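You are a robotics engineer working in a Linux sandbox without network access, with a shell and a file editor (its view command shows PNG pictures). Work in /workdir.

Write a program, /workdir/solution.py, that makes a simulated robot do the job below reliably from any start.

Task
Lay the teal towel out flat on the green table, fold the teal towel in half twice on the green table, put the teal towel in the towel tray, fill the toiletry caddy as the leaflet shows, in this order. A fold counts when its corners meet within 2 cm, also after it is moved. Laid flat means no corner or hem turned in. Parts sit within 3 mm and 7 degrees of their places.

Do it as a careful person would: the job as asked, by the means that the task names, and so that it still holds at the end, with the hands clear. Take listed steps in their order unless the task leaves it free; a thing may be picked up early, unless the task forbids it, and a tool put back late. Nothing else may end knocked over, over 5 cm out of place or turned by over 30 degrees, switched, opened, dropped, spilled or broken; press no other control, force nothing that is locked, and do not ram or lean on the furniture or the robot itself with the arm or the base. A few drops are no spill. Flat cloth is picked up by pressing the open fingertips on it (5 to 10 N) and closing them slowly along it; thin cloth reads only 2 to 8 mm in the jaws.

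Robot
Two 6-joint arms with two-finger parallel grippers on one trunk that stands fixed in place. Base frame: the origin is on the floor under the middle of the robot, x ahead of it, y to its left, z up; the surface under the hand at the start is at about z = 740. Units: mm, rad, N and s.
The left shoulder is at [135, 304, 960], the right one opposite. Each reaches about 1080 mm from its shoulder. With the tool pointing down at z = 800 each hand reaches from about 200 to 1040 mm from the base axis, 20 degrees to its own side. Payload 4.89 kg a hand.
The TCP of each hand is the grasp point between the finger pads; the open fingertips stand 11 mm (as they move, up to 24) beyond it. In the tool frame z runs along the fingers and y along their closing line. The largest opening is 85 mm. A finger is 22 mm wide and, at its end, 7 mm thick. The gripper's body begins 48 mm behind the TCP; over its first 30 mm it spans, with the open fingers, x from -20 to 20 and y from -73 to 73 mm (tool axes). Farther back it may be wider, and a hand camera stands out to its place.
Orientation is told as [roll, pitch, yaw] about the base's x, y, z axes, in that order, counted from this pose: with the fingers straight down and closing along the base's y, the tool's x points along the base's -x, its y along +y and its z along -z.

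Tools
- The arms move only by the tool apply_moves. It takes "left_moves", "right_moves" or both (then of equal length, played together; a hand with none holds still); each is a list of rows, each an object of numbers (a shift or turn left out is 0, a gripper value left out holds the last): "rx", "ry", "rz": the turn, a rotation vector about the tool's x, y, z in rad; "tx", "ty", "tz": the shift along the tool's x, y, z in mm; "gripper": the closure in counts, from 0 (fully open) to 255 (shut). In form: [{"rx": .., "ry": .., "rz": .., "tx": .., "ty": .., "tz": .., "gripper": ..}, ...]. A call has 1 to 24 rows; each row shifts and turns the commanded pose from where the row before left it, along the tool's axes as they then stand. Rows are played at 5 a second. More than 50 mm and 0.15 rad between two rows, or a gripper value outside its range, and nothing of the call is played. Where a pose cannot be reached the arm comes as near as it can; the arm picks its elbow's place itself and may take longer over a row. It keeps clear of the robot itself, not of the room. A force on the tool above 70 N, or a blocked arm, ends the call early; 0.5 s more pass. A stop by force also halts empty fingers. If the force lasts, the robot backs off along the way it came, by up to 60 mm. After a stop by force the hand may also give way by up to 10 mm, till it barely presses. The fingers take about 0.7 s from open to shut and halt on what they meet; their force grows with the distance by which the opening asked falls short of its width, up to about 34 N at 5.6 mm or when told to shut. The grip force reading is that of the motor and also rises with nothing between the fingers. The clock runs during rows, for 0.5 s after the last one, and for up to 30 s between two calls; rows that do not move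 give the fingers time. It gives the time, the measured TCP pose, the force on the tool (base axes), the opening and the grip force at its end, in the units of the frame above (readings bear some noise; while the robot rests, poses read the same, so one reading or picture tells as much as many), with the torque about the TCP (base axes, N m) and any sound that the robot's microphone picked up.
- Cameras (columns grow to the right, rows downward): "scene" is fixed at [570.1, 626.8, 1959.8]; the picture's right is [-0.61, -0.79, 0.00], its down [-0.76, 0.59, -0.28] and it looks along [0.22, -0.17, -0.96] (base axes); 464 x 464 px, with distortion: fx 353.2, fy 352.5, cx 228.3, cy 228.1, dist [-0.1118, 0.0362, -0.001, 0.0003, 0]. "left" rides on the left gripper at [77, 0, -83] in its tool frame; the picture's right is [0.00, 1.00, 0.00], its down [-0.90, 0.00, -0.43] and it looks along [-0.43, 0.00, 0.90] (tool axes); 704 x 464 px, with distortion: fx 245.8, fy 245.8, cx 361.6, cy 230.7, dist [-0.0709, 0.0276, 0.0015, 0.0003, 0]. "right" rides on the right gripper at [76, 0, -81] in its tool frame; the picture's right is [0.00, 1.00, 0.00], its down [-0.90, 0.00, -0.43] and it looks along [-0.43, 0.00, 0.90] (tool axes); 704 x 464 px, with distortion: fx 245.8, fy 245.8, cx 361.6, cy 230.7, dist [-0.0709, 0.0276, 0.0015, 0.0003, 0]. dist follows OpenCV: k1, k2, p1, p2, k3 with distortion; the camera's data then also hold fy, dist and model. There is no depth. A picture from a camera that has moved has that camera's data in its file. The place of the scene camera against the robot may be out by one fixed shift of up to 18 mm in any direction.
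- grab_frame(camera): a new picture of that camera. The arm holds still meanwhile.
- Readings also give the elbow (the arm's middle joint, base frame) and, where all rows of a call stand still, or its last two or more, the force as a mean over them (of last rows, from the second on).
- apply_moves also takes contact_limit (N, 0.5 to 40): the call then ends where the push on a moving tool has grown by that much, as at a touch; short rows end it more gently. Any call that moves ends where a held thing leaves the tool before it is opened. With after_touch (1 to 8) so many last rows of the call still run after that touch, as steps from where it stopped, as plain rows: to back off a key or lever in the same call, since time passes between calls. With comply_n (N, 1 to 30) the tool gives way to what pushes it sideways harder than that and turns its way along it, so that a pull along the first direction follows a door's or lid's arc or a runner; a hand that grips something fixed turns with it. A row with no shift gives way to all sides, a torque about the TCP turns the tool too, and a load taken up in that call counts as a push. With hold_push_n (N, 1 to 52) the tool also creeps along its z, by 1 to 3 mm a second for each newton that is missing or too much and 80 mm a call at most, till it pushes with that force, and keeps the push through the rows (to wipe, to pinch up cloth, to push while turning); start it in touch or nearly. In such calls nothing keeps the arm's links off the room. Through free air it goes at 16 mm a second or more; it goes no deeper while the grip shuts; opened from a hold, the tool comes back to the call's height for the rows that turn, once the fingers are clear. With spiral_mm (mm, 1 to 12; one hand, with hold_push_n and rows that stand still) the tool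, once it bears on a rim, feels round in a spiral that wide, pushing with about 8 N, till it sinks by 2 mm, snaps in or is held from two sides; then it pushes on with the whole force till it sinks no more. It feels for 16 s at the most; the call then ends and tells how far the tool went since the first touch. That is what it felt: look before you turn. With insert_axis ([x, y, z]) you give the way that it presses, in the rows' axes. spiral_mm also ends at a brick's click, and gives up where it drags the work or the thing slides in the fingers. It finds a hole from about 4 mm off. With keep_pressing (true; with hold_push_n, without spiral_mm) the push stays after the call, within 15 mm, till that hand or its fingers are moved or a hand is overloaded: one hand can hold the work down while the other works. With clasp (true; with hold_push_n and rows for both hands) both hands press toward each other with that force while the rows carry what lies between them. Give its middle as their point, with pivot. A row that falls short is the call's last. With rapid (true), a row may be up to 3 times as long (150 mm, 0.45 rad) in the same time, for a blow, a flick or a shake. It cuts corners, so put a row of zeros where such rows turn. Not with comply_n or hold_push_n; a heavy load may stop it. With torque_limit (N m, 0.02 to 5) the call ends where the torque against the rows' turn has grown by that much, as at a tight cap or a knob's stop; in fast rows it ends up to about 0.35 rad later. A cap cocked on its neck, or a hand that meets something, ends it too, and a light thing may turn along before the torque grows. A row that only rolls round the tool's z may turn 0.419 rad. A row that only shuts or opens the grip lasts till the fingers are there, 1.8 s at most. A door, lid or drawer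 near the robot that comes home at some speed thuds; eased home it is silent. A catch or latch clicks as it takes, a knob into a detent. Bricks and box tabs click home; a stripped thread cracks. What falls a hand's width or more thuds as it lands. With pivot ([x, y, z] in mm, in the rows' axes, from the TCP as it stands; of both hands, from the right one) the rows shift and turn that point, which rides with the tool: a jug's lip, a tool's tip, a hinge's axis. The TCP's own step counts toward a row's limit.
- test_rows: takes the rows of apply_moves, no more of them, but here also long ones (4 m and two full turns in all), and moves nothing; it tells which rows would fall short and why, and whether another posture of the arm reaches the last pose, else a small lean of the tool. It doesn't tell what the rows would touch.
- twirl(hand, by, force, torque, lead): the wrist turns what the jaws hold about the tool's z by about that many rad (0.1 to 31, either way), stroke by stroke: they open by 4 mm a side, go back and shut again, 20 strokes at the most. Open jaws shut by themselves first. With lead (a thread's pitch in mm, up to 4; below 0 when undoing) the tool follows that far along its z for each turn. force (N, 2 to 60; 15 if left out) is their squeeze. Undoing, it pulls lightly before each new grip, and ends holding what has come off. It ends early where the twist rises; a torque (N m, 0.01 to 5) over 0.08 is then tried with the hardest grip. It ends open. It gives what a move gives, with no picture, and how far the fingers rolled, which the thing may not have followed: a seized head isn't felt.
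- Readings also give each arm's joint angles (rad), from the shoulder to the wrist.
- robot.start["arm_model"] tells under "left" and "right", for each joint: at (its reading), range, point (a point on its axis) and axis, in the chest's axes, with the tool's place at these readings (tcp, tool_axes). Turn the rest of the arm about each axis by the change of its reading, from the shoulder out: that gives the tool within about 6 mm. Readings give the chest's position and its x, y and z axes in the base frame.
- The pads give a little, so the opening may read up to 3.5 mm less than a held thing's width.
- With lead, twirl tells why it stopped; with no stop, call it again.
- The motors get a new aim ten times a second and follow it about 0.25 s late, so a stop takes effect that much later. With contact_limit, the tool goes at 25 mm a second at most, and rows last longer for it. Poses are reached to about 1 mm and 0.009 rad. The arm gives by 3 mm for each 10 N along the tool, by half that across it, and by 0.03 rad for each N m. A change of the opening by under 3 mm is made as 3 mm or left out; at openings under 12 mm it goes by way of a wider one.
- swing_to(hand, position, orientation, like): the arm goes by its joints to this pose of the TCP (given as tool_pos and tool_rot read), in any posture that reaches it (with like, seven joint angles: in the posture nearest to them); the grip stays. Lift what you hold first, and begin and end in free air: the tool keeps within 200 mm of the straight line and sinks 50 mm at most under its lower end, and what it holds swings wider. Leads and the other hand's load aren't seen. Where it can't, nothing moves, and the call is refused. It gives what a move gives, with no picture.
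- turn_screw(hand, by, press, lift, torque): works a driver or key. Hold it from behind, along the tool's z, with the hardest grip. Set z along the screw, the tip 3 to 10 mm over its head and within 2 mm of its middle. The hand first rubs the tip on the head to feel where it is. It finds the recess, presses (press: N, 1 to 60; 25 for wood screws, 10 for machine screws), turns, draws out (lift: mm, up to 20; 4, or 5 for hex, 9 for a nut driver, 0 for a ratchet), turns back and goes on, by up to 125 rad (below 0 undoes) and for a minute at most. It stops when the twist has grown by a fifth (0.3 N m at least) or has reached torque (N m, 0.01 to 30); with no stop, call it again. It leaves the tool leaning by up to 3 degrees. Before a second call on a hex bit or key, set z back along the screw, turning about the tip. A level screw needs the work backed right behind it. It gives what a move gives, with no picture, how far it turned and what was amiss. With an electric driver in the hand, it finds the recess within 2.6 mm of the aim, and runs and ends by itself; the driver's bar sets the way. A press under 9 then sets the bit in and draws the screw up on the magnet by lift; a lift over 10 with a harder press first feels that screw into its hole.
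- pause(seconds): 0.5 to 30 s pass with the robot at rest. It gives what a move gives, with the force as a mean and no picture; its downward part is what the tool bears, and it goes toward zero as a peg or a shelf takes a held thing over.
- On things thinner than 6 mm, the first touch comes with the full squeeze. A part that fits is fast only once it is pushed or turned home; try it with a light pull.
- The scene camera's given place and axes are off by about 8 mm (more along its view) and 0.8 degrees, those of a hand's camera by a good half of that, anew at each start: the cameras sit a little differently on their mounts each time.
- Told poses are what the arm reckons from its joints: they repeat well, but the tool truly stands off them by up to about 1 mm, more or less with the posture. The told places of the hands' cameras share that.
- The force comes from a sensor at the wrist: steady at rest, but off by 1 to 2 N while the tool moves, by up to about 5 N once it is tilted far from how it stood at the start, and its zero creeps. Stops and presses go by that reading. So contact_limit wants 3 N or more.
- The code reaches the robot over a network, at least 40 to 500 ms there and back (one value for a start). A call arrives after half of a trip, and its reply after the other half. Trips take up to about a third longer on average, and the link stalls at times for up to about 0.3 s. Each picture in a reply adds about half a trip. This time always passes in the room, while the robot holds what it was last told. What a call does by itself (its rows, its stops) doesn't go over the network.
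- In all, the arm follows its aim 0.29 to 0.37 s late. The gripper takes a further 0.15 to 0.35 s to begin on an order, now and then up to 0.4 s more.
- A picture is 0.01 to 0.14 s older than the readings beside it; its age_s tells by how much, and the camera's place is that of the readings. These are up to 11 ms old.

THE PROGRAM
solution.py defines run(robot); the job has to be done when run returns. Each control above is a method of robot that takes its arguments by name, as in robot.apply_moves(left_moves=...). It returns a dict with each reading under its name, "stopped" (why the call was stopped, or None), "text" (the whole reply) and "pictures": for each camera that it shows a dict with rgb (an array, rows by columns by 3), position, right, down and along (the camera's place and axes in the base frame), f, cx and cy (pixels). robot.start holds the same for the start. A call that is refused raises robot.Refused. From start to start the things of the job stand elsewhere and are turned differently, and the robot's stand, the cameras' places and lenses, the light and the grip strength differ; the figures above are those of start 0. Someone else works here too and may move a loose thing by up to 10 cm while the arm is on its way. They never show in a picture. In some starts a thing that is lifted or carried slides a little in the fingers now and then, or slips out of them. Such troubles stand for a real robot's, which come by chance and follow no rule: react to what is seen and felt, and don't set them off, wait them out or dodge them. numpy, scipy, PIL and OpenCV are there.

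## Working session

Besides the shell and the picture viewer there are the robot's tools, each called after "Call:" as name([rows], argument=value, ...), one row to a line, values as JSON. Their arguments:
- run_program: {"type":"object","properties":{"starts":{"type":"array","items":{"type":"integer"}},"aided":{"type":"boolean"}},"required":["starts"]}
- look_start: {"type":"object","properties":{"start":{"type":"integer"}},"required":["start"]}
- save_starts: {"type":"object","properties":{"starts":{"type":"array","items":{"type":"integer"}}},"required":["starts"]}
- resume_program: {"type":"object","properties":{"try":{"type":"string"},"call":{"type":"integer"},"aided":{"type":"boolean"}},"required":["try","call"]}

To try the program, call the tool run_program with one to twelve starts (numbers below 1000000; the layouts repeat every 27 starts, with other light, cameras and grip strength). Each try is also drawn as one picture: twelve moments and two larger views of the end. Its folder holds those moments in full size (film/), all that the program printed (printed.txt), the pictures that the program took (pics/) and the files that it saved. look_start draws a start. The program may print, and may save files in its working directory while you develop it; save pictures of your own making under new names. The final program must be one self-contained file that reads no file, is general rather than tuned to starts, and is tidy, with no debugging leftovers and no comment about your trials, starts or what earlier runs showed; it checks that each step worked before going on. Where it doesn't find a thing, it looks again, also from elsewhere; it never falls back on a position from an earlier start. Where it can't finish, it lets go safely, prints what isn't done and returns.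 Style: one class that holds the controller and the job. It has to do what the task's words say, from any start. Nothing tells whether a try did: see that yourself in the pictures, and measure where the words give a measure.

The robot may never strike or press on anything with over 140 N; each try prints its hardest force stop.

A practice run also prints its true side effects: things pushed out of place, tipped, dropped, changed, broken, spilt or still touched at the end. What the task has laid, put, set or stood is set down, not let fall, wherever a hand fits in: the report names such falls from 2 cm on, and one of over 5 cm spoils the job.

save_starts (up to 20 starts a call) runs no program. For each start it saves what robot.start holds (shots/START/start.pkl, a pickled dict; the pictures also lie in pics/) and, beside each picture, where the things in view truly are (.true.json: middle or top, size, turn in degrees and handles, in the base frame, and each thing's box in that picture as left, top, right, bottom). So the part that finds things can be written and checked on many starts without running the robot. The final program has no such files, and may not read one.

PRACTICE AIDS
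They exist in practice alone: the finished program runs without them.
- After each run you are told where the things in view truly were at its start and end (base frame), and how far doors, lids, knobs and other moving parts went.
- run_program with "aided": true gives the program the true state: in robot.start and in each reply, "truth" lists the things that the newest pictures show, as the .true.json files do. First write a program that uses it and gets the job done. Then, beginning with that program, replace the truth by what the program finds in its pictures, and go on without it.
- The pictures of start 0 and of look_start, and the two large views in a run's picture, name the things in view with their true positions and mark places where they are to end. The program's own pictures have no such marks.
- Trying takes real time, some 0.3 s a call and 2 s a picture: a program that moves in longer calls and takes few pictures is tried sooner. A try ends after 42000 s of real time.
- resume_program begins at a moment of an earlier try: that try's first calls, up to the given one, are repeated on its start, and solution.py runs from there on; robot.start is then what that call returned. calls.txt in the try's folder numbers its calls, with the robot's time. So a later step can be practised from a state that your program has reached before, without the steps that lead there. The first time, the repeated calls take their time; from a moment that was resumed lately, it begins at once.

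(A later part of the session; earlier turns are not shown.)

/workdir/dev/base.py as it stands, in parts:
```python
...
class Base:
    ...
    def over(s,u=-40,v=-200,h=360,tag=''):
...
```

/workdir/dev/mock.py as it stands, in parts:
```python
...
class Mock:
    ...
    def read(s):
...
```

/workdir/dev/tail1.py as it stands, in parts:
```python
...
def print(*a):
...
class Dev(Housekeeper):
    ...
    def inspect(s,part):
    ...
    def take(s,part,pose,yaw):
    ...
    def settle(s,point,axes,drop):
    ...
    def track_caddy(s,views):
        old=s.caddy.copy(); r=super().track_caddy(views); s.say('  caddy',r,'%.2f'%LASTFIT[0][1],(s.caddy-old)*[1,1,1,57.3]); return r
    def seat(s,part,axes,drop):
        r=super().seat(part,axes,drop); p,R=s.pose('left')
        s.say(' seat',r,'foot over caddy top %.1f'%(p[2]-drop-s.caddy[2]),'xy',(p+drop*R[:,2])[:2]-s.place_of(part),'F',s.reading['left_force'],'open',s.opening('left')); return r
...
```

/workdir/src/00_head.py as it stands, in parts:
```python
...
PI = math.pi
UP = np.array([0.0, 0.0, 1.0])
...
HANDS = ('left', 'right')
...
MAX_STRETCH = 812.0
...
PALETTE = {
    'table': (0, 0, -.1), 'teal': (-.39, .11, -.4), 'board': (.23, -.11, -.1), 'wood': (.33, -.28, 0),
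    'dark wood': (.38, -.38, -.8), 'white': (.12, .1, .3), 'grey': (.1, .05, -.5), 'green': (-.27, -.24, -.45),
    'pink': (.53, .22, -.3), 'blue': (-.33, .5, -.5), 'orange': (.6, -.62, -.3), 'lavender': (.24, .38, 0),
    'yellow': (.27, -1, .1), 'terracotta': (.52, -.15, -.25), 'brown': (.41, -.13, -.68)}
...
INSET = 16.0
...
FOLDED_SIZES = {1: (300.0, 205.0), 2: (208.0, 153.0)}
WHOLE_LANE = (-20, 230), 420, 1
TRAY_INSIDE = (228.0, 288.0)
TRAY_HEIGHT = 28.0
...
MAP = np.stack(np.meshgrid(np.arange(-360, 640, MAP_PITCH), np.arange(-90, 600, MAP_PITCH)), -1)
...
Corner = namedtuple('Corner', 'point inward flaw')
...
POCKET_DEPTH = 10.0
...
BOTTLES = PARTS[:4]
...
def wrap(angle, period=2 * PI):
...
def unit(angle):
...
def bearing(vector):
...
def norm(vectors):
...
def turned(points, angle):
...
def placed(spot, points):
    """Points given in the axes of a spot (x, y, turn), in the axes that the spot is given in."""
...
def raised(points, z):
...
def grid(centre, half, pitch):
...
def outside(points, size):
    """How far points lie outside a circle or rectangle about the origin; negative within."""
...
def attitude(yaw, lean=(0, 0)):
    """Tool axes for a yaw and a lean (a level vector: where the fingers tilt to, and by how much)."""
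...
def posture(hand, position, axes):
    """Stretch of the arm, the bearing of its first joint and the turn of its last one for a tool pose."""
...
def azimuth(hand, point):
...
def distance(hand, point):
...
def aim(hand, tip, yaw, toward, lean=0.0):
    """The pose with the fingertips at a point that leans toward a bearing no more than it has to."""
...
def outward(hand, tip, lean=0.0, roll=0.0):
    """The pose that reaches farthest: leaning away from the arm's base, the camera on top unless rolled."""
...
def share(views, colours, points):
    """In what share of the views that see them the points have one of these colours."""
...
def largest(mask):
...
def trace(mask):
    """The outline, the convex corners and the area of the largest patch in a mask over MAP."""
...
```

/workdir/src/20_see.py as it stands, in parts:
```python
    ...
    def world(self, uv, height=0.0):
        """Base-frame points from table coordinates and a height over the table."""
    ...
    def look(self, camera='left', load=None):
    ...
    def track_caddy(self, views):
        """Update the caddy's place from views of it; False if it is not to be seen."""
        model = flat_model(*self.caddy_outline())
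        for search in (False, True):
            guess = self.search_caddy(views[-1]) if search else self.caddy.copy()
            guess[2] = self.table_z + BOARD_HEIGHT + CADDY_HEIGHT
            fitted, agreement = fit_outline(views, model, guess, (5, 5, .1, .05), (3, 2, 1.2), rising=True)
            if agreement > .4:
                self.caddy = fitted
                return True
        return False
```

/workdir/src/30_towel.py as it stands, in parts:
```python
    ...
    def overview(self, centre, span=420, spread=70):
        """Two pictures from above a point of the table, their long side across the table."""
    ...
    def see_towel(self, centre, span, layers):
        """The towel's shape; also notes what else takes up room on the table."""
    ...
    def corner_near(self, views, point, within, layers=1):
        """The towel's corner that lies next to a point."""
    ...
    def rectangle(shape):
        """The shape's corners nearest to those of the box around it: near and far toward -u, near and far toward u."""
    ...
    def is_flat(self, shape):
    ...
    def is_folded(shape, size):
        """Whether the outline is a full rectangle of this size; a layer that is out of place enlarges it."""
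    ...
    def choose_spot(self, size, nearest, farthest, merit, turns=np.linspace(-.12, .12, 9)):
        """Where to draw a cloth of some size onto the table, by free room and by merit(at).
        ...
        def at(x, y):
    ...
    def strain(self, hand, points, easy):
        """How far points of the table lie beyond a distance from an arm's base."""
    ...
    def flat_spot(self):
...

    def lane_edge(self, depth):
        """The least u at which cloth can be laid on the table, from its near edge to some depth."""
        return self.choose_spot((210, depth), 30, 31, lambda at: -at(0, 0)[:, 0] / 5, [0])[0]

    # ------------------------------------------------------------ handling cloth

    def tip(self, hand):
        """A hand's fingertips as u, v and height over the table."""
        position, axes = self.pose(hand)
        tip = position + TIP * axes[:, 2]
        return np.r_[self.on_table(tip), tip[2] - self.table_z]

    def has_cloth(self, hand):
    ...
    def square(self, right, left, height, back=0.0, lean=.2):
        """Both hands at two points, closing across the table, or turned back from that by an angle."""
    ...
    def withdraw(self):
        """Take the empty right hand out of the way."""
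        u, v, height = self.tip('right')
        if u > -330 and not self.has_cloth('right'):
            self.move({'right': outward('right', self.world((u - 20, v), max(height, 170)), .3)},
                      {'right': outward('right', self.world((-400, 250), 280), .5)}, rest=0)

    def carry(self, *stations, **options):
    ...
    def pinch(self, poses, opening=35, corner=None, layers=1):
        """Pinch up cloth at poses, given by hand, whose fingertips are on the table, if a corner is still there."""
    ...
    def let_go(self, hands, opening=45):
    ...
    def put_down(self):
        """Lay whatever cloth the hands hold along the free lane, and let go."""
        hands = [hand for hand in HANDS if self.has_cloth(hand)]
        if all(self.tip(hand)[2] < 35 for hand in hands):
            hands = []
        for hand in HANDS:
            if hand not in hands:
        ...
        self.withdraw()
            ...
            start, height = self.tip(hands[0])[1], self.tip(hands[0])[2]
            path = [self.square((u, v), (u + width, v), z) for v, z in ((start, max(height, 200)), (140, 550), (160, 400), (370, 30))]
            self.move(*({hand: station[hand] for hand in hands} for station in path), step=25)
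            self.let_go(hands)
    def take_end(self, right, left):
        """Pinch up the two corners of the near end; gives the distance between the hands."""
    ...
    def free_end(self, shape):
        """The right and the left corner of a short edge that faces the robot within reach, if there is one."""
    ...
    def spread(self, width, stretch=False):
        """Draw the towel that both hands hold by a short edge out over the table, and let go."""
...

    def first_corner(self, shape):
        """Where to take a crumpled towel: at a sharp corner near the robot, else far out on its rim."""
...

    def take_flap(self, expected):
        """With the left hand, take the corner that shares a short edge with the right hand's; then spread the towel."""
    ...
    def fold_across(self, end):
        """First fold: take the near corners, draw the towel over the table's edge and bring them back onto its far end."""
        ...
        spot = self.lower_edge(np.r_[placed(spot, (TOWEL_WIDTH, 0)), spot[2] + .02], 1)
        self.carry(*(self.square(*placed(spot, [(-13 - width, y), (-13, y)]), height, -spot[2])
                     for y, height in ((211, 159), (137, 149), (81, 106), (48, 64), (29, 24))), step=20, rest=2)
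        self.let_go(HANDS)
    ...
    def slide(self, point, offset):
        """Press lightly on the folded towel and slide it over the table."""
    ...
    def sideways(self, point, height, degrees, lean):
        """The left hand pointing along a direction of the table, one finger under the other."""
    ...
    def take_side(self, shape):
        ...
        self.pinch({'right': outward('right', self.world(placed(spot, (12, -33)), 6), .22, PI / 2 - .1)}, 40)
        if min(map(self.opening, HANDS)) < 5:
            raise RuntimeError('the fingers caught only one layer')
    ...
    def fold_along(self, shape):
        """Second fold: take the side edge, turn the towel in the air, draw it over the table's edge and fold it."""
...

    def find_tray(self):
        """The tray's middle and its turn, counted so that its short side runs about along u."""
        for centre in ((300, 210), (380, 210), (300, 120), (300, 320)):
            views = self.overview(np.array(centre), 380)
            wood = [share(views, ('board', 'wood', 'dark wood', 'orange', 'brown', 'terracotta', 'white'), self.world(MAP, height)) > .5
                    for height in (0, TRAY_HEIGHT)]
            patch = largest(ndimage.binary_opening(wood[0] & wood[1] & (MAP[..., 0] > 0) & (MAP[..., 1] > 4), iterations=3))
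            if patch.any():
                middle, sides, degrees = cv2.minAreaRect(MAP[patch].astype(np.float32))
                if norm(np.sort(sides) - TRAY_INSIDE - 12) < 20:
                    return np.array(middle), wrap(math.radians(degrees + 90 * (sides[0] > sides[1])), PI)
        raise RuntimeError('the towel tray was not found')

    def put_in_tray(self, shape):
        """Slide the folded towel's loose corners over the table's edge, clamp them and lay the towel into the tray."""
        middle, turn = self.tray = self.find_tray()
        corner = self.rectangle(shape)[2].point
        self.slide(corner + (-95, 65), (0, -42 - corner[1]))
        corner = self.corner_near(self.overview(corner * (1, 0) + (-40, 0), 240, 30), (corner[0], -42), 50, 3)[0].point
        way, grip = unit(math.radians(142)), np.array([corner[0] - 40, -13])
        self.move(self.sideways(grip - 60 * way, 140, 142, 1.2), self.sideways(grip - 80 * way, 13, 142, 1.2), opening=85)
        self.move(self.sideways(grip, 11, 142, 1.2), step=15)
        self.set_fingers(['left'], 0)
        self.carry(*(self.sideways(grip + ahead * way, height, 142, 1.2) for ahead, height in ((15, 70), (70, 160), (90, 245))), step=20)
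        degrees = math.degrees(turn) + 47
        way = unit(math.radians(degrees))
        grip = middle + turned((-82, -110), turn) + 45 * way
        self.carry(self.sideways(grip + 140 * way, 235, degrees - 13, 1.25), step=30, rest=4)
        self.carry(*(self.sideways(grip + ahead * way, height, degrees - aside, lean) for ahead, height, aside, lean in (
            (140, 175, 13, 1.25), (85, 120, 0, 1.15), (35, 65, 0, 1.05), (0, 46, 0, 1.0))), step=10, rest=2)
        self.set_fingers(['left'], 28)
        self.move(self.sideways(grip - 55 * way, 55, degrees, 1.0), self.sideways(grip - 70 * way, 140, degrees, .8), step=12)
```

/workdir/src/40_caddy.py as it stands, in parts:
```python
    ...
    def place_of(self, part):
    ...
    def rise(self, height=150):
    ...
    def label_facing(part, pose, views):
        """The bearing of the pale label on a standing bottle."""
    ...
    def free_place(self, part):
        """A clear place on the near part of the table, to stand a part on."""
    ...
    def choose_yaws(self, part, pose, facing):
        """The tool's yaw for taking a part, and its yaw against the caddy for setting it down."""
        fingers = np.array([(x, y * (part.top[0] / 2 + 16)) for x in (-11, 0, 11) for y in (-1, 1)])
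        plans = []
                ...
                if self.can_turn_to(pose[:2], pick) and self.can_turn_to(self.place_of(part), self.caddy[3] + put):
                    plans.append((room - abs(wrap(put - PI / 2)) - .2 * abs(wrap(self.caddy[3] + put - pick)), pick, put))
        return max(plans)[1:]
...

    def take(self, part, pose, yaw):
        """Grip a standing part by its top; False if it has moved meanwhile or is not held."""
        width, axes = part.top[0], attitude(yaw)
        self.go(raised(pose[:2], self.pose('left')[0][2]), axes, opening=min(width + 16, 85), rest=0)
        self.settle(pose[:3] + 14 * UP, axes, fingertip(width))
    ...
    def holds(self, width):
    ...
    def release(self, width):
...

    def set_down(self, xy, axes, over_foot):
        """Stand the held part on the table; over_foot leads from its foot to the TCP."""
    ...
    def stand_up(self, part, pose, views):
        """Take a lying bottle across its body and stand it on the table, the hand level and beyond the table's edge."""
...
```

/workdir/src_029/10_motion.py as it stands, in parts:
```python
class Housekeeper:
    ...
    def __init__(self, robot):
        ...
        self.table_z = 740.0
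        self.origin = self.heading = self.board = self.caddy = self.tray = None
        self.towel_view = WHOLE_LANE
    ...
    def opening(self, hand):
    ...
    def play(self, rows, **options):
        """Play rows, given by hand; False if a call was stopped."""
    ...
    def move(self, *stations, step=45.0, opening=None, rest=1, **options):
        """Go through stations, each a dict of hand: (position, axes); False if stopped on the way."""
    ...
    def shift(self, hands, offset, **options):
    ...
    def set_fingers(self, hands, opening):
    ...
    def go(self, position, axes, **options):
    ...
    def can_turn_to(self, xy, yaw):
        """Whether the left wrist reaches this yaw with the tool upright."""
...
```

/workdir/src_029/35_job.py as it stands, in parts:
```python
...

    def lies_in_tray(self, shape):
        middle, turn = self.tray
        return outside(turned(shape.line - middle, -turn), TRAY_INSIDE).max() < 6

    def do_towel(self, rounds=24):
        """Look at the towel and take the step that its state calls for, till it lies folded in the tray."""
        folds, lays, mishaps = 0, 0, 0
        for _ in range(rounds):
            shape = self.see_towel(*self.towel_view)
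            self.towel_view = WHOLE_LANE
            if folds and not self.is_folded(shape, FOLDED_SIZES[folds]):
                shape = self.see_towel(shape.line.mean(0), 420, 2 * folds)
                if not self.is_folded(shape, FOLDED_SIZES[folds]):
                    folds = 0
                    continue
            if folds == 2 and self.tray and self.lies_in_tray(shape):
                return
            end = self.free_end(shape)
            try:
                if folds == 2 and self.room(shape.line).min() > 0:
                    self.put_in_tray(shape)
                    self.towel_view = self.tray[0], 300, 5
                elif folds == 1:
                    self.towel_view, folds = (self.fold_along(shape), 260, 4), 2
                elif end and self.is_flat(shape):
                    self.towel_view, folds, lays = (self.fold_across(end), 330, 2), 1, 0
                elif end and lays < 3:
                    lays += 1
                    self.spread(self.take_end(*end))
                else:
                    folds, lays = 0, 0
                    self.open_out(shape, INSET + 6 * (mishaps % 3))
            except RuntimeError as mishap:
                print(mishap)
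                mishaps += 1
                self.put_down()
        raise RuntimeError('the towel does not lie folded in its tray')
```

View /workdir/pics/m.png

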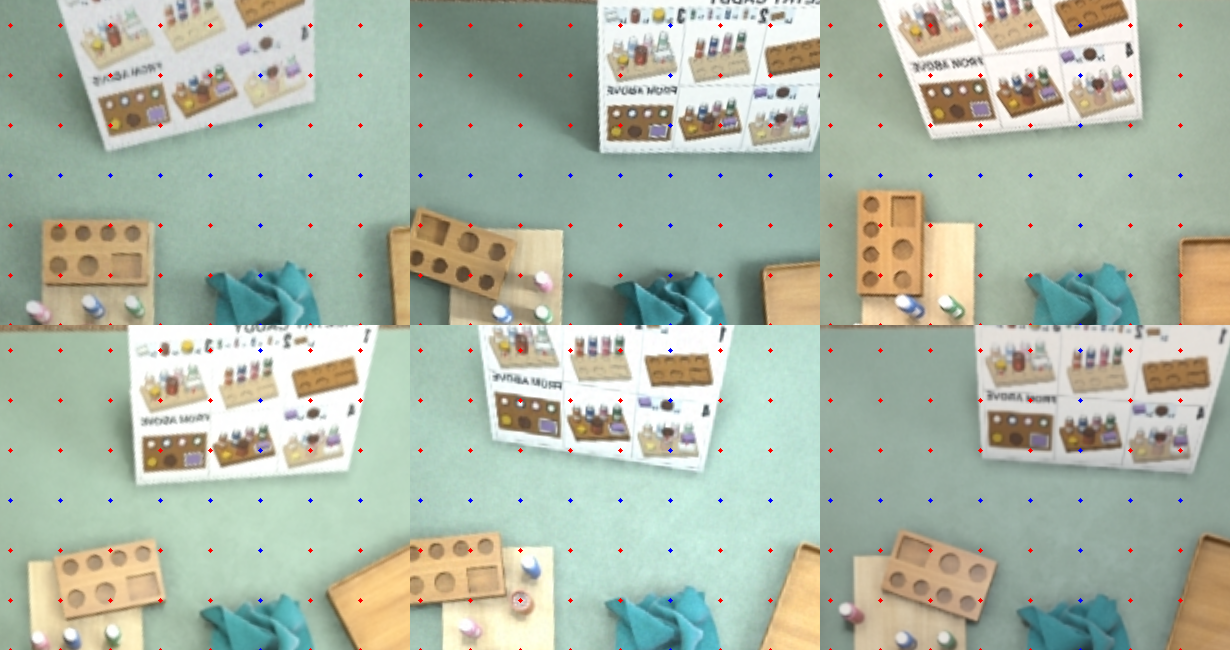

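```bash
cd /workdir; rm -rf src_030; cp -r src src_030; cat > /tmp/ed.py <<'E'
import re
def sub(f,a,b,n=1):
    p='/workdir/src/'+f; s=open(p).read(); assert s.count(a)>=1,(f,a); open(p,'w').write(s.replace(a,b) if n==0 else s.replace(a,b,n))
def between(f,a,z,b):
    p='/workdir/src/'+f; s=open(p).read(); i=s.index(a); j=s.index(z,i) if z else len(s); open(p,'w').write(s[:i]+b+s[j:])
E
cat > /tmp/e1.py <<'E'
exec(open('/tmp/ed.py').read())
T='30_towel.py'
between(T,'    def lane_edge','    # ------------------------------------------------------------ handling cloth','''    def lane_edge(self, depth):
        """The least u at which cloth can be laid on the table, from its near edge to some depth."""
        return self.choose_spot((210, depth), 30, 31, lambda at: -at(0, 0)[:, 0] / 5, [0])[0]

    def tail_spot(self, turn=-.5):
        """Where the towel's trailing corner is to end when it is drawn one way: in the clear, and near to both arms."""
        points = grid((-170, 440), 60, 6).reshape(-1, 2)
        room = self.room(np.array([points + ahead * unit(turn) for ahead in (-50, 0, 50, 100)])).min(0)
        merit = np.minimum(room, 55) - (self.strain('right', points, 950) + self.strain('left', points, 900) / 3) / 2
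        return np.r_[points[merit.argmax()], turn]

''')
sub(T,"if u > -330 and not","if u > -550 and not")
sub(T,"self.world((-400, 250), 280), .5)","self.world((-620, 330), 300), .5)")
sub(T,"((start, max(height, 200)), (140, 550), (160, 400), (370, 30))]","((start, max(height, 200)), (110, 550), (120, 490), (320, 280), (400, 30))]")
sub(T,"path = [self.square((u, v), (u + width, v), z) for v, z in","path = [self.square((u, v), (u + width, v), z)\n                    for v, z in")
between(T,'    def first_corner','    def take_flap','''    def first_corner(self, shape, skip):
        """Where to take a crumpled towel: at a sharp corner near the robot, else far out on its rim."""
        centre, options = shape.line.mean(0), list(shape.corners)
        for point in shape.line[::30]:
            inward = unit(bearing(centre - point))
            options.append(Corner(point + INSET * inward, inward, 100 - norm(point - centre) / 10))
        usable = []
        for corner in sorted(options, key=lambda corner: corner.flaw + corner.point[1] / 40):
            point = corner.point + INSET * corner.inward
            if self.room(point) > 22 and point[1] > 20 and not self.strain('left', point, 1040):
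                usable.append(corner)
        usable.append(Corner(centre, unit(0), 0))
        return usable[skip % len(usable)]

    def corner_grip(self, hand, corner, depth=INSET):
        """The pose for pinching a corner: the left hand closes along its bisector, the right hand across that."""
        tip = self.world(corner.point + depth * corner.inward)
        if hand == 'left' and distance(hand, tip) < 940:
            yaws = [yaw for yaw in self.heading - bearing(corner.inward) + np.array([PI, -PI]) / 2 if self.can_turn_to(tip[:2], yaw)]
            return aim(hand, tip, min(yaws, key=lambda yaw: math.cos(yaw - self.heading)), azimuth(hand, tip))
        askew = wrap(self.heading - azimuth(hand, tip) - bearing(corner.inward))
        roll = np.clip(askew - .1, 0, 1) if hand == 'right' else 0
        return outward(hand, self.world(corner.point + (depth + 13 * math.cos(askew - roll) ** 4) * corner.inward), 0, roll)

    def lay_tail(self, spot, roll):
        """Lift the towel by the left hand and draw it out along the table; gives the corner that trails."""
        def held(ahead, height):
            return {'left': outward('left', self.world(placed(spot, (ahead, 0)), height), 0, roll)}

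        self.shift(['left'], 110 * UP, step=30, rest=0)
        self.carry(held(240, 380), held(160, 590), held(-100, 560), step=30, rest=6)
        self.carry(held(-100, 510), held(430, 170), step=22)
        self.move({'right': outward('right', self.world(spot[:2] - (10, 0), 160), .5)}, opening=85, rest=2)
        shape = trace(share([self.look('right')], ['teal'], self.world(MAP, 3)) > .55)
        if not shape or not shape.corners:
            raise RuntimeError("the towel's lowest corner is not to be seen")
        return min(shape.corners, key=lambda corner: corner.point @ unit(spot[2]))

    def take_diagonal(self, corner, depth):
        """Get hold of two opposite corners; gives the distance between them.

        The lowest point of a hanging towel is a corner. It is laid on the table to be pinched up:
        by the right hand if it lies a diagonal away from the left hand, else by the left hand, which starts over.
        """
        spot = self.tail_spot()
        for cycle in range(4):
            self.pinch({'left': self.corner_grip('left', corner, depth)})
            corner, depth = self.lay_tail(spot, PI * ((cycle + self.variant % 2) % 2)), INSET
            width = norm(self.tip('left') - raised(corner.point, 0))
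            if width > 435 and corner.flaw < 10 and self.room(corner.point) > 3 and not self.strain('right', corner.point, 1025):
                self.pinch({'right': self.corner_grip('right', corner)})
                return width
            self.withdraw()
            self.carry({'left': outward('left', self.world(placed(spot, (330, 0)), 30))}, step=25)
            self.let_go(['left'])
        raise RuntimeError('no diagonal of the towel was found')

    def open_out(self, shape, attempt):
        """Get hold of a diagonal and draw the two corners that hang below it onto the table; go on with one of them."""
        width = self.take_diagonal(self.first_corner(shape, attempt // 2), INSET + 8 * (attempt % 2))
        end = np.array([self.flat_spot()[0] + 35, 360, -.35])
        self.carry({'right': outward('right', self.world(self.tip('right')[:2] + (10, 0), 170), .5)}, step=30, rest=0)
        for path, rest in ((((100, 380), (250, 380)), 6), (((250, 290), (200, 230), (70, 115), (0, 55)), 1)):
            self.carry(*({hand: outward(hand, self.world(placed(end, (offset, -back)), height), lean)
                          for hand, offset, lean in (('right', 0, .8), ('left', width, 0))} for back, height in path),
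                       step=25, rest=rest)
        self.let_go(['left'])
        self.take_flap(end[:2] + (55, -235))

''')
sub(T,"[(-13 - width, y), (-13, y)]), height, -spot[2])\n                     for y, height in ((211, 159), (137, 149), (81, 106), (48, 64), (29, 24))","[(-17 - width, y), (-14, y)]), height, -spot[2])\n                     for y, height in ((211, 159), (137, 149), (80, 106), (45, 64), (26, 24))")
sub(T,"if min(map(self.opening, HANDS)) < 5:","if self.opening('left') < 4 or self.opening('right') < 5:")
between(T,'    def find_tray',None,'''    def find_tray(self):
        """The tray's middle and its turn, counted so that its short side runs about along u; None if it is not seen."""
        colours = set(PALETTE) - {'table', 'grey'}
        for centre in ((300, 210), (380, 210), (300, 120), (300, 320)):
            views = self.overview(np.array(centre), 380)
            low, high = (share(views, colours, self.world(MAP, height)) > .5 for height in (0, TRAY_HEIGHT))
            patch = largest(ndimage.binary_opening(low & high & (MAP[..., 0] > 0) & (np.abs(MAP[..., 1] - 250) < 246), iterations=3))
            if patch.any():
                middle, sides, degrees = cv2.minAreaRect(MAP[patch].astype(np.float32))
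                if norm(np.sort(sides) - TRAY_INSIDE - 12) < 20:
                    return np.r_[middle, wrap(math.radians(degrees + 90 * (sides[0] > sides[1])), PI)]
        return None

    def take_stack(self, shape):
        """Slide the folded towel's loose corners over the table's edge, scoop them up, clamp them and lift the towel."""
        corner = self.rectangle(shape)[2].point
        self.slide(corner + (-95, 65), (0, -46 - corner[1]))
        corner = self.corner_near(self.overview(corner * (1, 0) + (-40, 0), 240, 30), (corner[0], -42), 50, 3)[0].point

        def held(ahead, height):
            return self.sideways((corner[0] - 42, -1) + ahead * unit(math.radians(142)), height, 142, 1.2)

        self.move(held(-80, 140), held(-100, -4), opening=85)
        self.move(held(0, -4), held(0, 35), step=15)
        self.set_fingers(['left'], 0)
        self.carry(held(10, 80), held(55, 160), held(70, 245), step=20)

    def put_in_tray(self, shape):
        """Lay the folded towel into the tray, drawing it from as far out as the arm reaches toward the near corner."""
        tray = self.find_tray()
        if tray is None:
            raise RuntimeError('the towel tray was not found')
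        self.take_stack(shape)
        degrees = math.degrees(tray[2]) + 50
        aside = np.clip(degrees - math.degrees(self.heading - azimuth('left', self.world(tray[:2]))), -15, 15)

        def held(ahead, height, far=1.0):
            point = placed(tray, (-92, -122)) + (55 + ahead) * unit(math.radians(degrees))
            return self.sideways(point, height, degrees - far * aside, .95 + .25 * far)

        run = next(run for run in range(260, -260, -5) if posture('left', *held(run, 215)['left'])[0] < MAX_STRETCH)
        way = [held(.55 * run, 150, .8), held(.22 * run, 98, .4), held(0, 48, 0)]
        if self.variant // 2 == 0:
            self.carry(held(run, 235), step=30, rest=6)
            self.carry(held(run, 208), *way, step=12, rest=2)
        else:
            pace = 48 if self.variant // 2 == 1 else 85
            self.carry(held(run - 2 * pace, 235), held(run - 2 * pace, 228), step=30, rest=6)
            self.carry(held(run - pace, 228), held(run, 224), held(run - 5, 195), held(.78 * run, 172, .9), way[0], held(.38 * run, 124, .6), way[1],
                       held(.1 * run, 72, .2), way[2], step=pace + 1, rest=2, **({'rapid': True} if pace > 50 else {}))
        self.set_fingers(['left'], 26)
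        self.move(held(-65, 58, 0), held(-80, 140, 0), step=12)
        return tray[:2]
''')
J='35_job.py'
between(J,'    def lies_in_tray',None,'''    def lies_in_tray(self, shape):
        tray = self.find_tray() if self.room(shape.line).min() < 0 else None
        return tray is not None and outside(turned(shape.line - tray[:2], -tray[2]), TRAY_INSIDE).max() < 6

    def do_towel(self, rounds=24):
        """Look at the towel and take the step that its state calls for, till it lies folded in the tray."""
        folds, lays, mishaps = 0, 0, 0
        for _ in range(rounds):
            shape = self.see_towel(*self.towel_view)
            self.towel_view = WHOLE_LANE
            if folds and not self.is_folded(shape, FOLDED_SIZES[folds]):
                shape = self.see_towel(shape.line.mean(0), 420, 2 * folds)
                if not self.is_folded(shape, FOLDED_SIZES[folds]):
                    folds = 0
                    continue
            if folds == 2 and self.lies_in_tray(shape):
                return
            end = self.free_end(shape)
            try:
                if folds == 2 and self.room(shape.line).min() > 0:
                    self.towel_view = self.put_in_tray(shape), 300, 5
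                elif folds == 1:
                    self.towel_view, folds = (self.fold_along(shape), 260, 4), 2
                elif end and self.is_flat(shape):
                    self.towel_view, folds, lays = (self.fold_across(end), 330, 2), 1, 0
                elif end and lays < 3:
                    lays += 1
                    self.spread(self.take_end(*end))
                else:
                    folds, lays = 0, 0
                    self.open_out(shape, mishaps)
                mishaps = 0
            except RuntimeError as mishap:
                print(mishap)
                mishaps += 1
                self.put_down()
        raise RuntimeError('the towel does not lie folded in its tray')
''')
sub('10_motion.py',"self.board = self.caddy = self.tray = None","self.board = self.caddy = None")
sub('20_see.py',"(5, 5, .1, .05), (3, 2, 1.2)","(5, 5, .005, .05), (3, 2, 1.2)")
C='40_caddy.py'
sub(C,'''"""The tool's yaw for taking a part, and its yaw against the caddy for setting it down."""
        fingers = np.array([(x, y * (part.top[0] / 2 + 16))''','''"""The room for the fingers, the tool's yaw for taking a part, and its yaw against the caddy for setting it down."""
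        fingers = np.array([(x, y * (part.top[0] / 2 + 15))''')
sub(C,"abs(wrap(self.caddy[3] + put - pick)), pick, put))","abs(wrap(self.caddy[3] + put - pick)), room, pick, put))")
sub(C,'''    def take(self, part, pose, yaw):
        """Grip a standing part by its top; False if it has moved meanwhile or is not held."""
        width, axes = part.top[0], attitude(yaw)
        self.go(raised(pose[:2], self.pose('left')[0][2]), axes, opening=min(width + 16, 85), rest=0)''','''    def take(self, part, pose, yaw, width):
        """Grip a standing part by its top; False if it has moved meanwhile or is not held."""
        axes = attitude(yaw)
        self.go(raised(pose[:2], self.pose('left')[0][2]), axes, opening=width + 14, rest=0)''')
between(C,'    def seat(','    def set_down','''    def seat(self, part, axes, drop, offset):
        """Lower a held part into its place; True if it went all the way.

        Feeling round shakes the caddy, so it is kept for a part that a straight push does not bring in.
        """
        floor = self.caddy[2] - POCKET_DEPTH + part.seat

        def short():
            return self.pose('left')[0][2] - drop - floor > 3

        self.settle(raised(self.place_of(part), floor + 16) - offset * axes[:, 0], axes, drop)
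        self.shift(['left'], -18 * UP, step=2, contact_limit=4)
        for search in ({}, {'spiral_mm': 3}):
            if short() and self.holds(part.top[0]):
                self.play({'left': [{}] * 5}, hold_push_n=8, **search)
        return not short()

    def put_in(self, part):
        """One try at moving a part to its place in the caddy.

        What does not go in is stood on the table, and so is a part that can only be taken by its other sides.
        """
        pose, lying, views = self.inspect(part)
        if lying:
            return self.stand_up(part, pose, views)
        room, pick, put = self.choose_yaws(part, pose, self.label_facing(part, pose, views) if part in BOTTLES else None)
        width, looks = part.top[0], ((0, 0), (0, -30))
        if room < 1.5 and len(part.top) == 2:
            width, looks, pick = part.top[1], (), pose[3] + PI * (not self.can_turn_to(pose[:2], pose[3]))
        del self.last_seen[part]
        if not self.take(part, pose, pick, width):
            return self.release(width + 7)
        position, axes = self.pose('left')
        drop, offset = position[2] - pose[2] + part.height, (pose[:3] - position) @ attitude(pick)[:, 0]
        height = self.table_z + 106 + drop
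        self.go(raised(pose[:2], height), attitude(pick), step=25, rest=0)
        for aside in looks:
            if not self.holds(width):
                break
            self.go(raised(self.place_of(part) + turned(aside, self.caddy[3]), height), attitude(self.caddy[3] + put), step=30, rest=2)
            if self.track_caddy([self.look(load=part)]) and self.holds(width):
                self.go(raised(self.place_of(part), height), attitude(self.caddy[3] + put), rest=0)
                if self.seat(part, attitude(self.caddy[3] + put), drop, offset):
                    self.seated.add(part)
                    return self.release(width)
                self.rise(height - self.table_z)
        if self.holds(width):
            place = self.free_place(part)
            self.set_down(place, self.pose('left')[1], drop * UP)
            self.last_seen[part] = np.r_[place, self.table_z + part.height, pose[3]], False
        self.release(width + 7)

''')
sub(C,"position, axes = self.pose('left')\n        drop, offset","position = self.pose('left')[0]\n        drop, offset")
E
python3 /tmp/e1.py; cat dev/mock.py; cat dev/tail1.py | head -5
```

```text
import sys,os; sys.path.insert(0,'/workdir'); sys.path.insert(0,'/workdir/dev'); os.chdir('/tmp')
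import solution as S
from solution import *
import builtins; print=builtins.print
from vis import truth
import inspect as I
class Mock:
    Refused=Exception
    def __init__(s):
        s.P={'left':[np.array([450.,510,1090]),TOOL_DOWN.copy(),85],'right':[np.array([440.,-420,1070]),attitude(1.5),85]}; s.t=0; s.start=s.read(); s.seen=set()
    def read(s):
        r={'stopped':None,'time':s.t,'text':''}
        for h,(p,R,o) in s.P.items():
            r[h+'_tool_pos']=p.tolist(); r[h+'_tool_rot']=Rotation.from_matrix(R@TOOL_DOWN).as_euler('xyz').tolist(); r[h+'_opening']=o; r[h+'_force']=[0,0,0]; r[h+'_gripper_force']=20
        return r
    def apply_moves(s,**k):
        for h in HANDS:
            for row in k.get(h+'_moves',[]):
                p,R,o=s.P[h]; t=np.array([row.get(a,0) for a in('tx','ty','tz')]); r=np.array([row.get(a,0) for a in('rx','ry','rz')])
                assert norm(t)<=50 and norm(r)<=.15,(t,r)
                p=p+R@t; R=R@Rotation.from_rotvec(r).as_matrix()
                if 'gripper' in row: assert 0<=row['gripper']<=255; o=max(85-row['gripper']/3,8)
                s.P[h]=[p,R,o]; st,_,w=posture(h,p,R)
                if st>817 or abs(w)>2.97 or st<170:
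                    f=[(x.function,x.lineno) for x in I.stack() if x.filename.endswith('solution.py') and x.function not in('call','play','move','carry','go','shift')][:2]
                    if (h,str(f)) not in s.seen: s.seen.add((h,str(f))); print('   reach',h,int(st),round(w,2),f,K.on_table(p).round(),int(p[2]-740))
        s.t+=.2*max(len(v) for a,v in k.items() if a.endswith('moves'))+.8
        return s.read()
def rect(u,v,a,b): return trace(outside(MAP-(u+a/2,v+b/2),(a,b))<0)
for i in map(int,sys.argv[1:]):
    T=truth(i); K=k=Housekeeper(Mock()); k.heading=PI/4; k.origin=np.array(T['green table']['top'][:2])-421*unit(-PI/4)
    def box(t,size): return outside(turned(k.world(MAP)[...,:2]-t.get('top',t.get('centre'))[:2],-math.radians(t['yaw'])),size)<0
    k.taken=box(T['towel tray inside'],(240,300))|box(T['toiletries board'],(220,345))|box(T['toiletry caddy'],(200,122))|(MAP[...,1]>550)
    k.last_seen={p:(np.r_[T[n]['centre'][:2],T[n]['foot_top_z'][1],0],False) for p,n in zip(PARTS,NAMES.values())}
    k.look=lambda c='left':None
    fs=k.flat_spot(); fo=k.fold_spot(); print(i,'flat',fs*[1,1,57.3],'fold',fo*[1,1,57.3])
    k.look=lambda c='left',load=None:{'position':k.pose(c)[0]+k.pose(c)[1]@(77,0,-83),'tint':None}
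    S.share=lambda v,c,p:(norm(p[...,:2]-p[0,len(p[0])//2,:2])<15).astype(float)
    k.variant=i%2; real_trace=S.trace
    def fake_trace(m):
        if I.stack()[1].function!='lay_tail': return real_trace(m)
        return Shape(None,[Corner(np.array([k.lane_edge(100)+25,92.]),unit(.5),3)],1)
    S.trace=fake_trace
    for h in ('right','left'):
        c=T['toiletry caddy']; k.look_at(k.world((-330,270)),330,PI/2,hand=h)
        for turn,lean in ((2.5,0),(.5,0),(.5,.5),(-1.3,.5),(-1.7,0)): k.look_at(np.r_[c['centre'][:2],769],210,turn,lean,h)
        k.park(h)
    def near(views,point,within,layers=1):
        if within==80: s=rect(point[0],point[1],200,100); return k.rectangle(s)[0],s
        if within==30: s=rect(point[0],point[1]-203,295,203); return k.rectangle(s)[1],s
        s=rect(point[0]-200,point[1],200,100); return k.rectangle(s)[2],s
    k.corner_near=near
    t=T['towel tray inside']; k.find_tray=lambda:(k.overview(np.array((300,210)),380) and k.on_table(np.array(t['top'])),math.radians(wrap(45-t['yaw'],180)))
    def srect(sp,a,b): return trace(outside(turned(MAP-placed(sp,(a/2,b/2)),-sp[2]),(a,b))<0)
    k.overview(np.array((-20,230)))
    k.open_out(rect(-80,125,200,150),16); k.withdraw(); k.overview(np.array((-20,230)))
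    s=srect(fs,295,410); e=k.free_end(s); k.spread(k.take_end(*e)); k.withdraw(); k.overview(np.array((-20,230)))
    print('   lane',k.lane_edge(100),k.lane_edge(215),'room',k.room(s.line).min().round(),k.room(srect(fo,295,205).line).min().round()); assert k.is_flat(s)
    b=k.fold_across(e); k.withdraw(); k.overview(b,330)
    b=k.fold_along(srect(fo,295,205)); k.withdraw(); k.overview(b,260)
    k.put_in_tray(rect(b[0]-102,b[1]-74,205,147)); k.overview(k.tray[0],300)
    k.pinch({'left':outward('left',k.world((0,200)))}); k.go(*outward('left',k.world((-80,200),640))); k.put_down()
    c=T['toiletry caddy']; k.caddy=np.r_[c['centre'][:2],769,math.radians(c['yaw'])]; k.holds=lambda w:True
    k.park('right'); k.circle(k.world((-480,150))[:2],4)
    for a in np.arange(0,6.28,.8):
        k.last_seen[PARTS[0]]=0; k.stand_up(PARTS[0],np.r_[k.world((-485,45),15),a],[])
    print('   time',int(k.robot.t)); S.trace=real_trace


# ======================= dev harness
import builtins
def print(*a):
```

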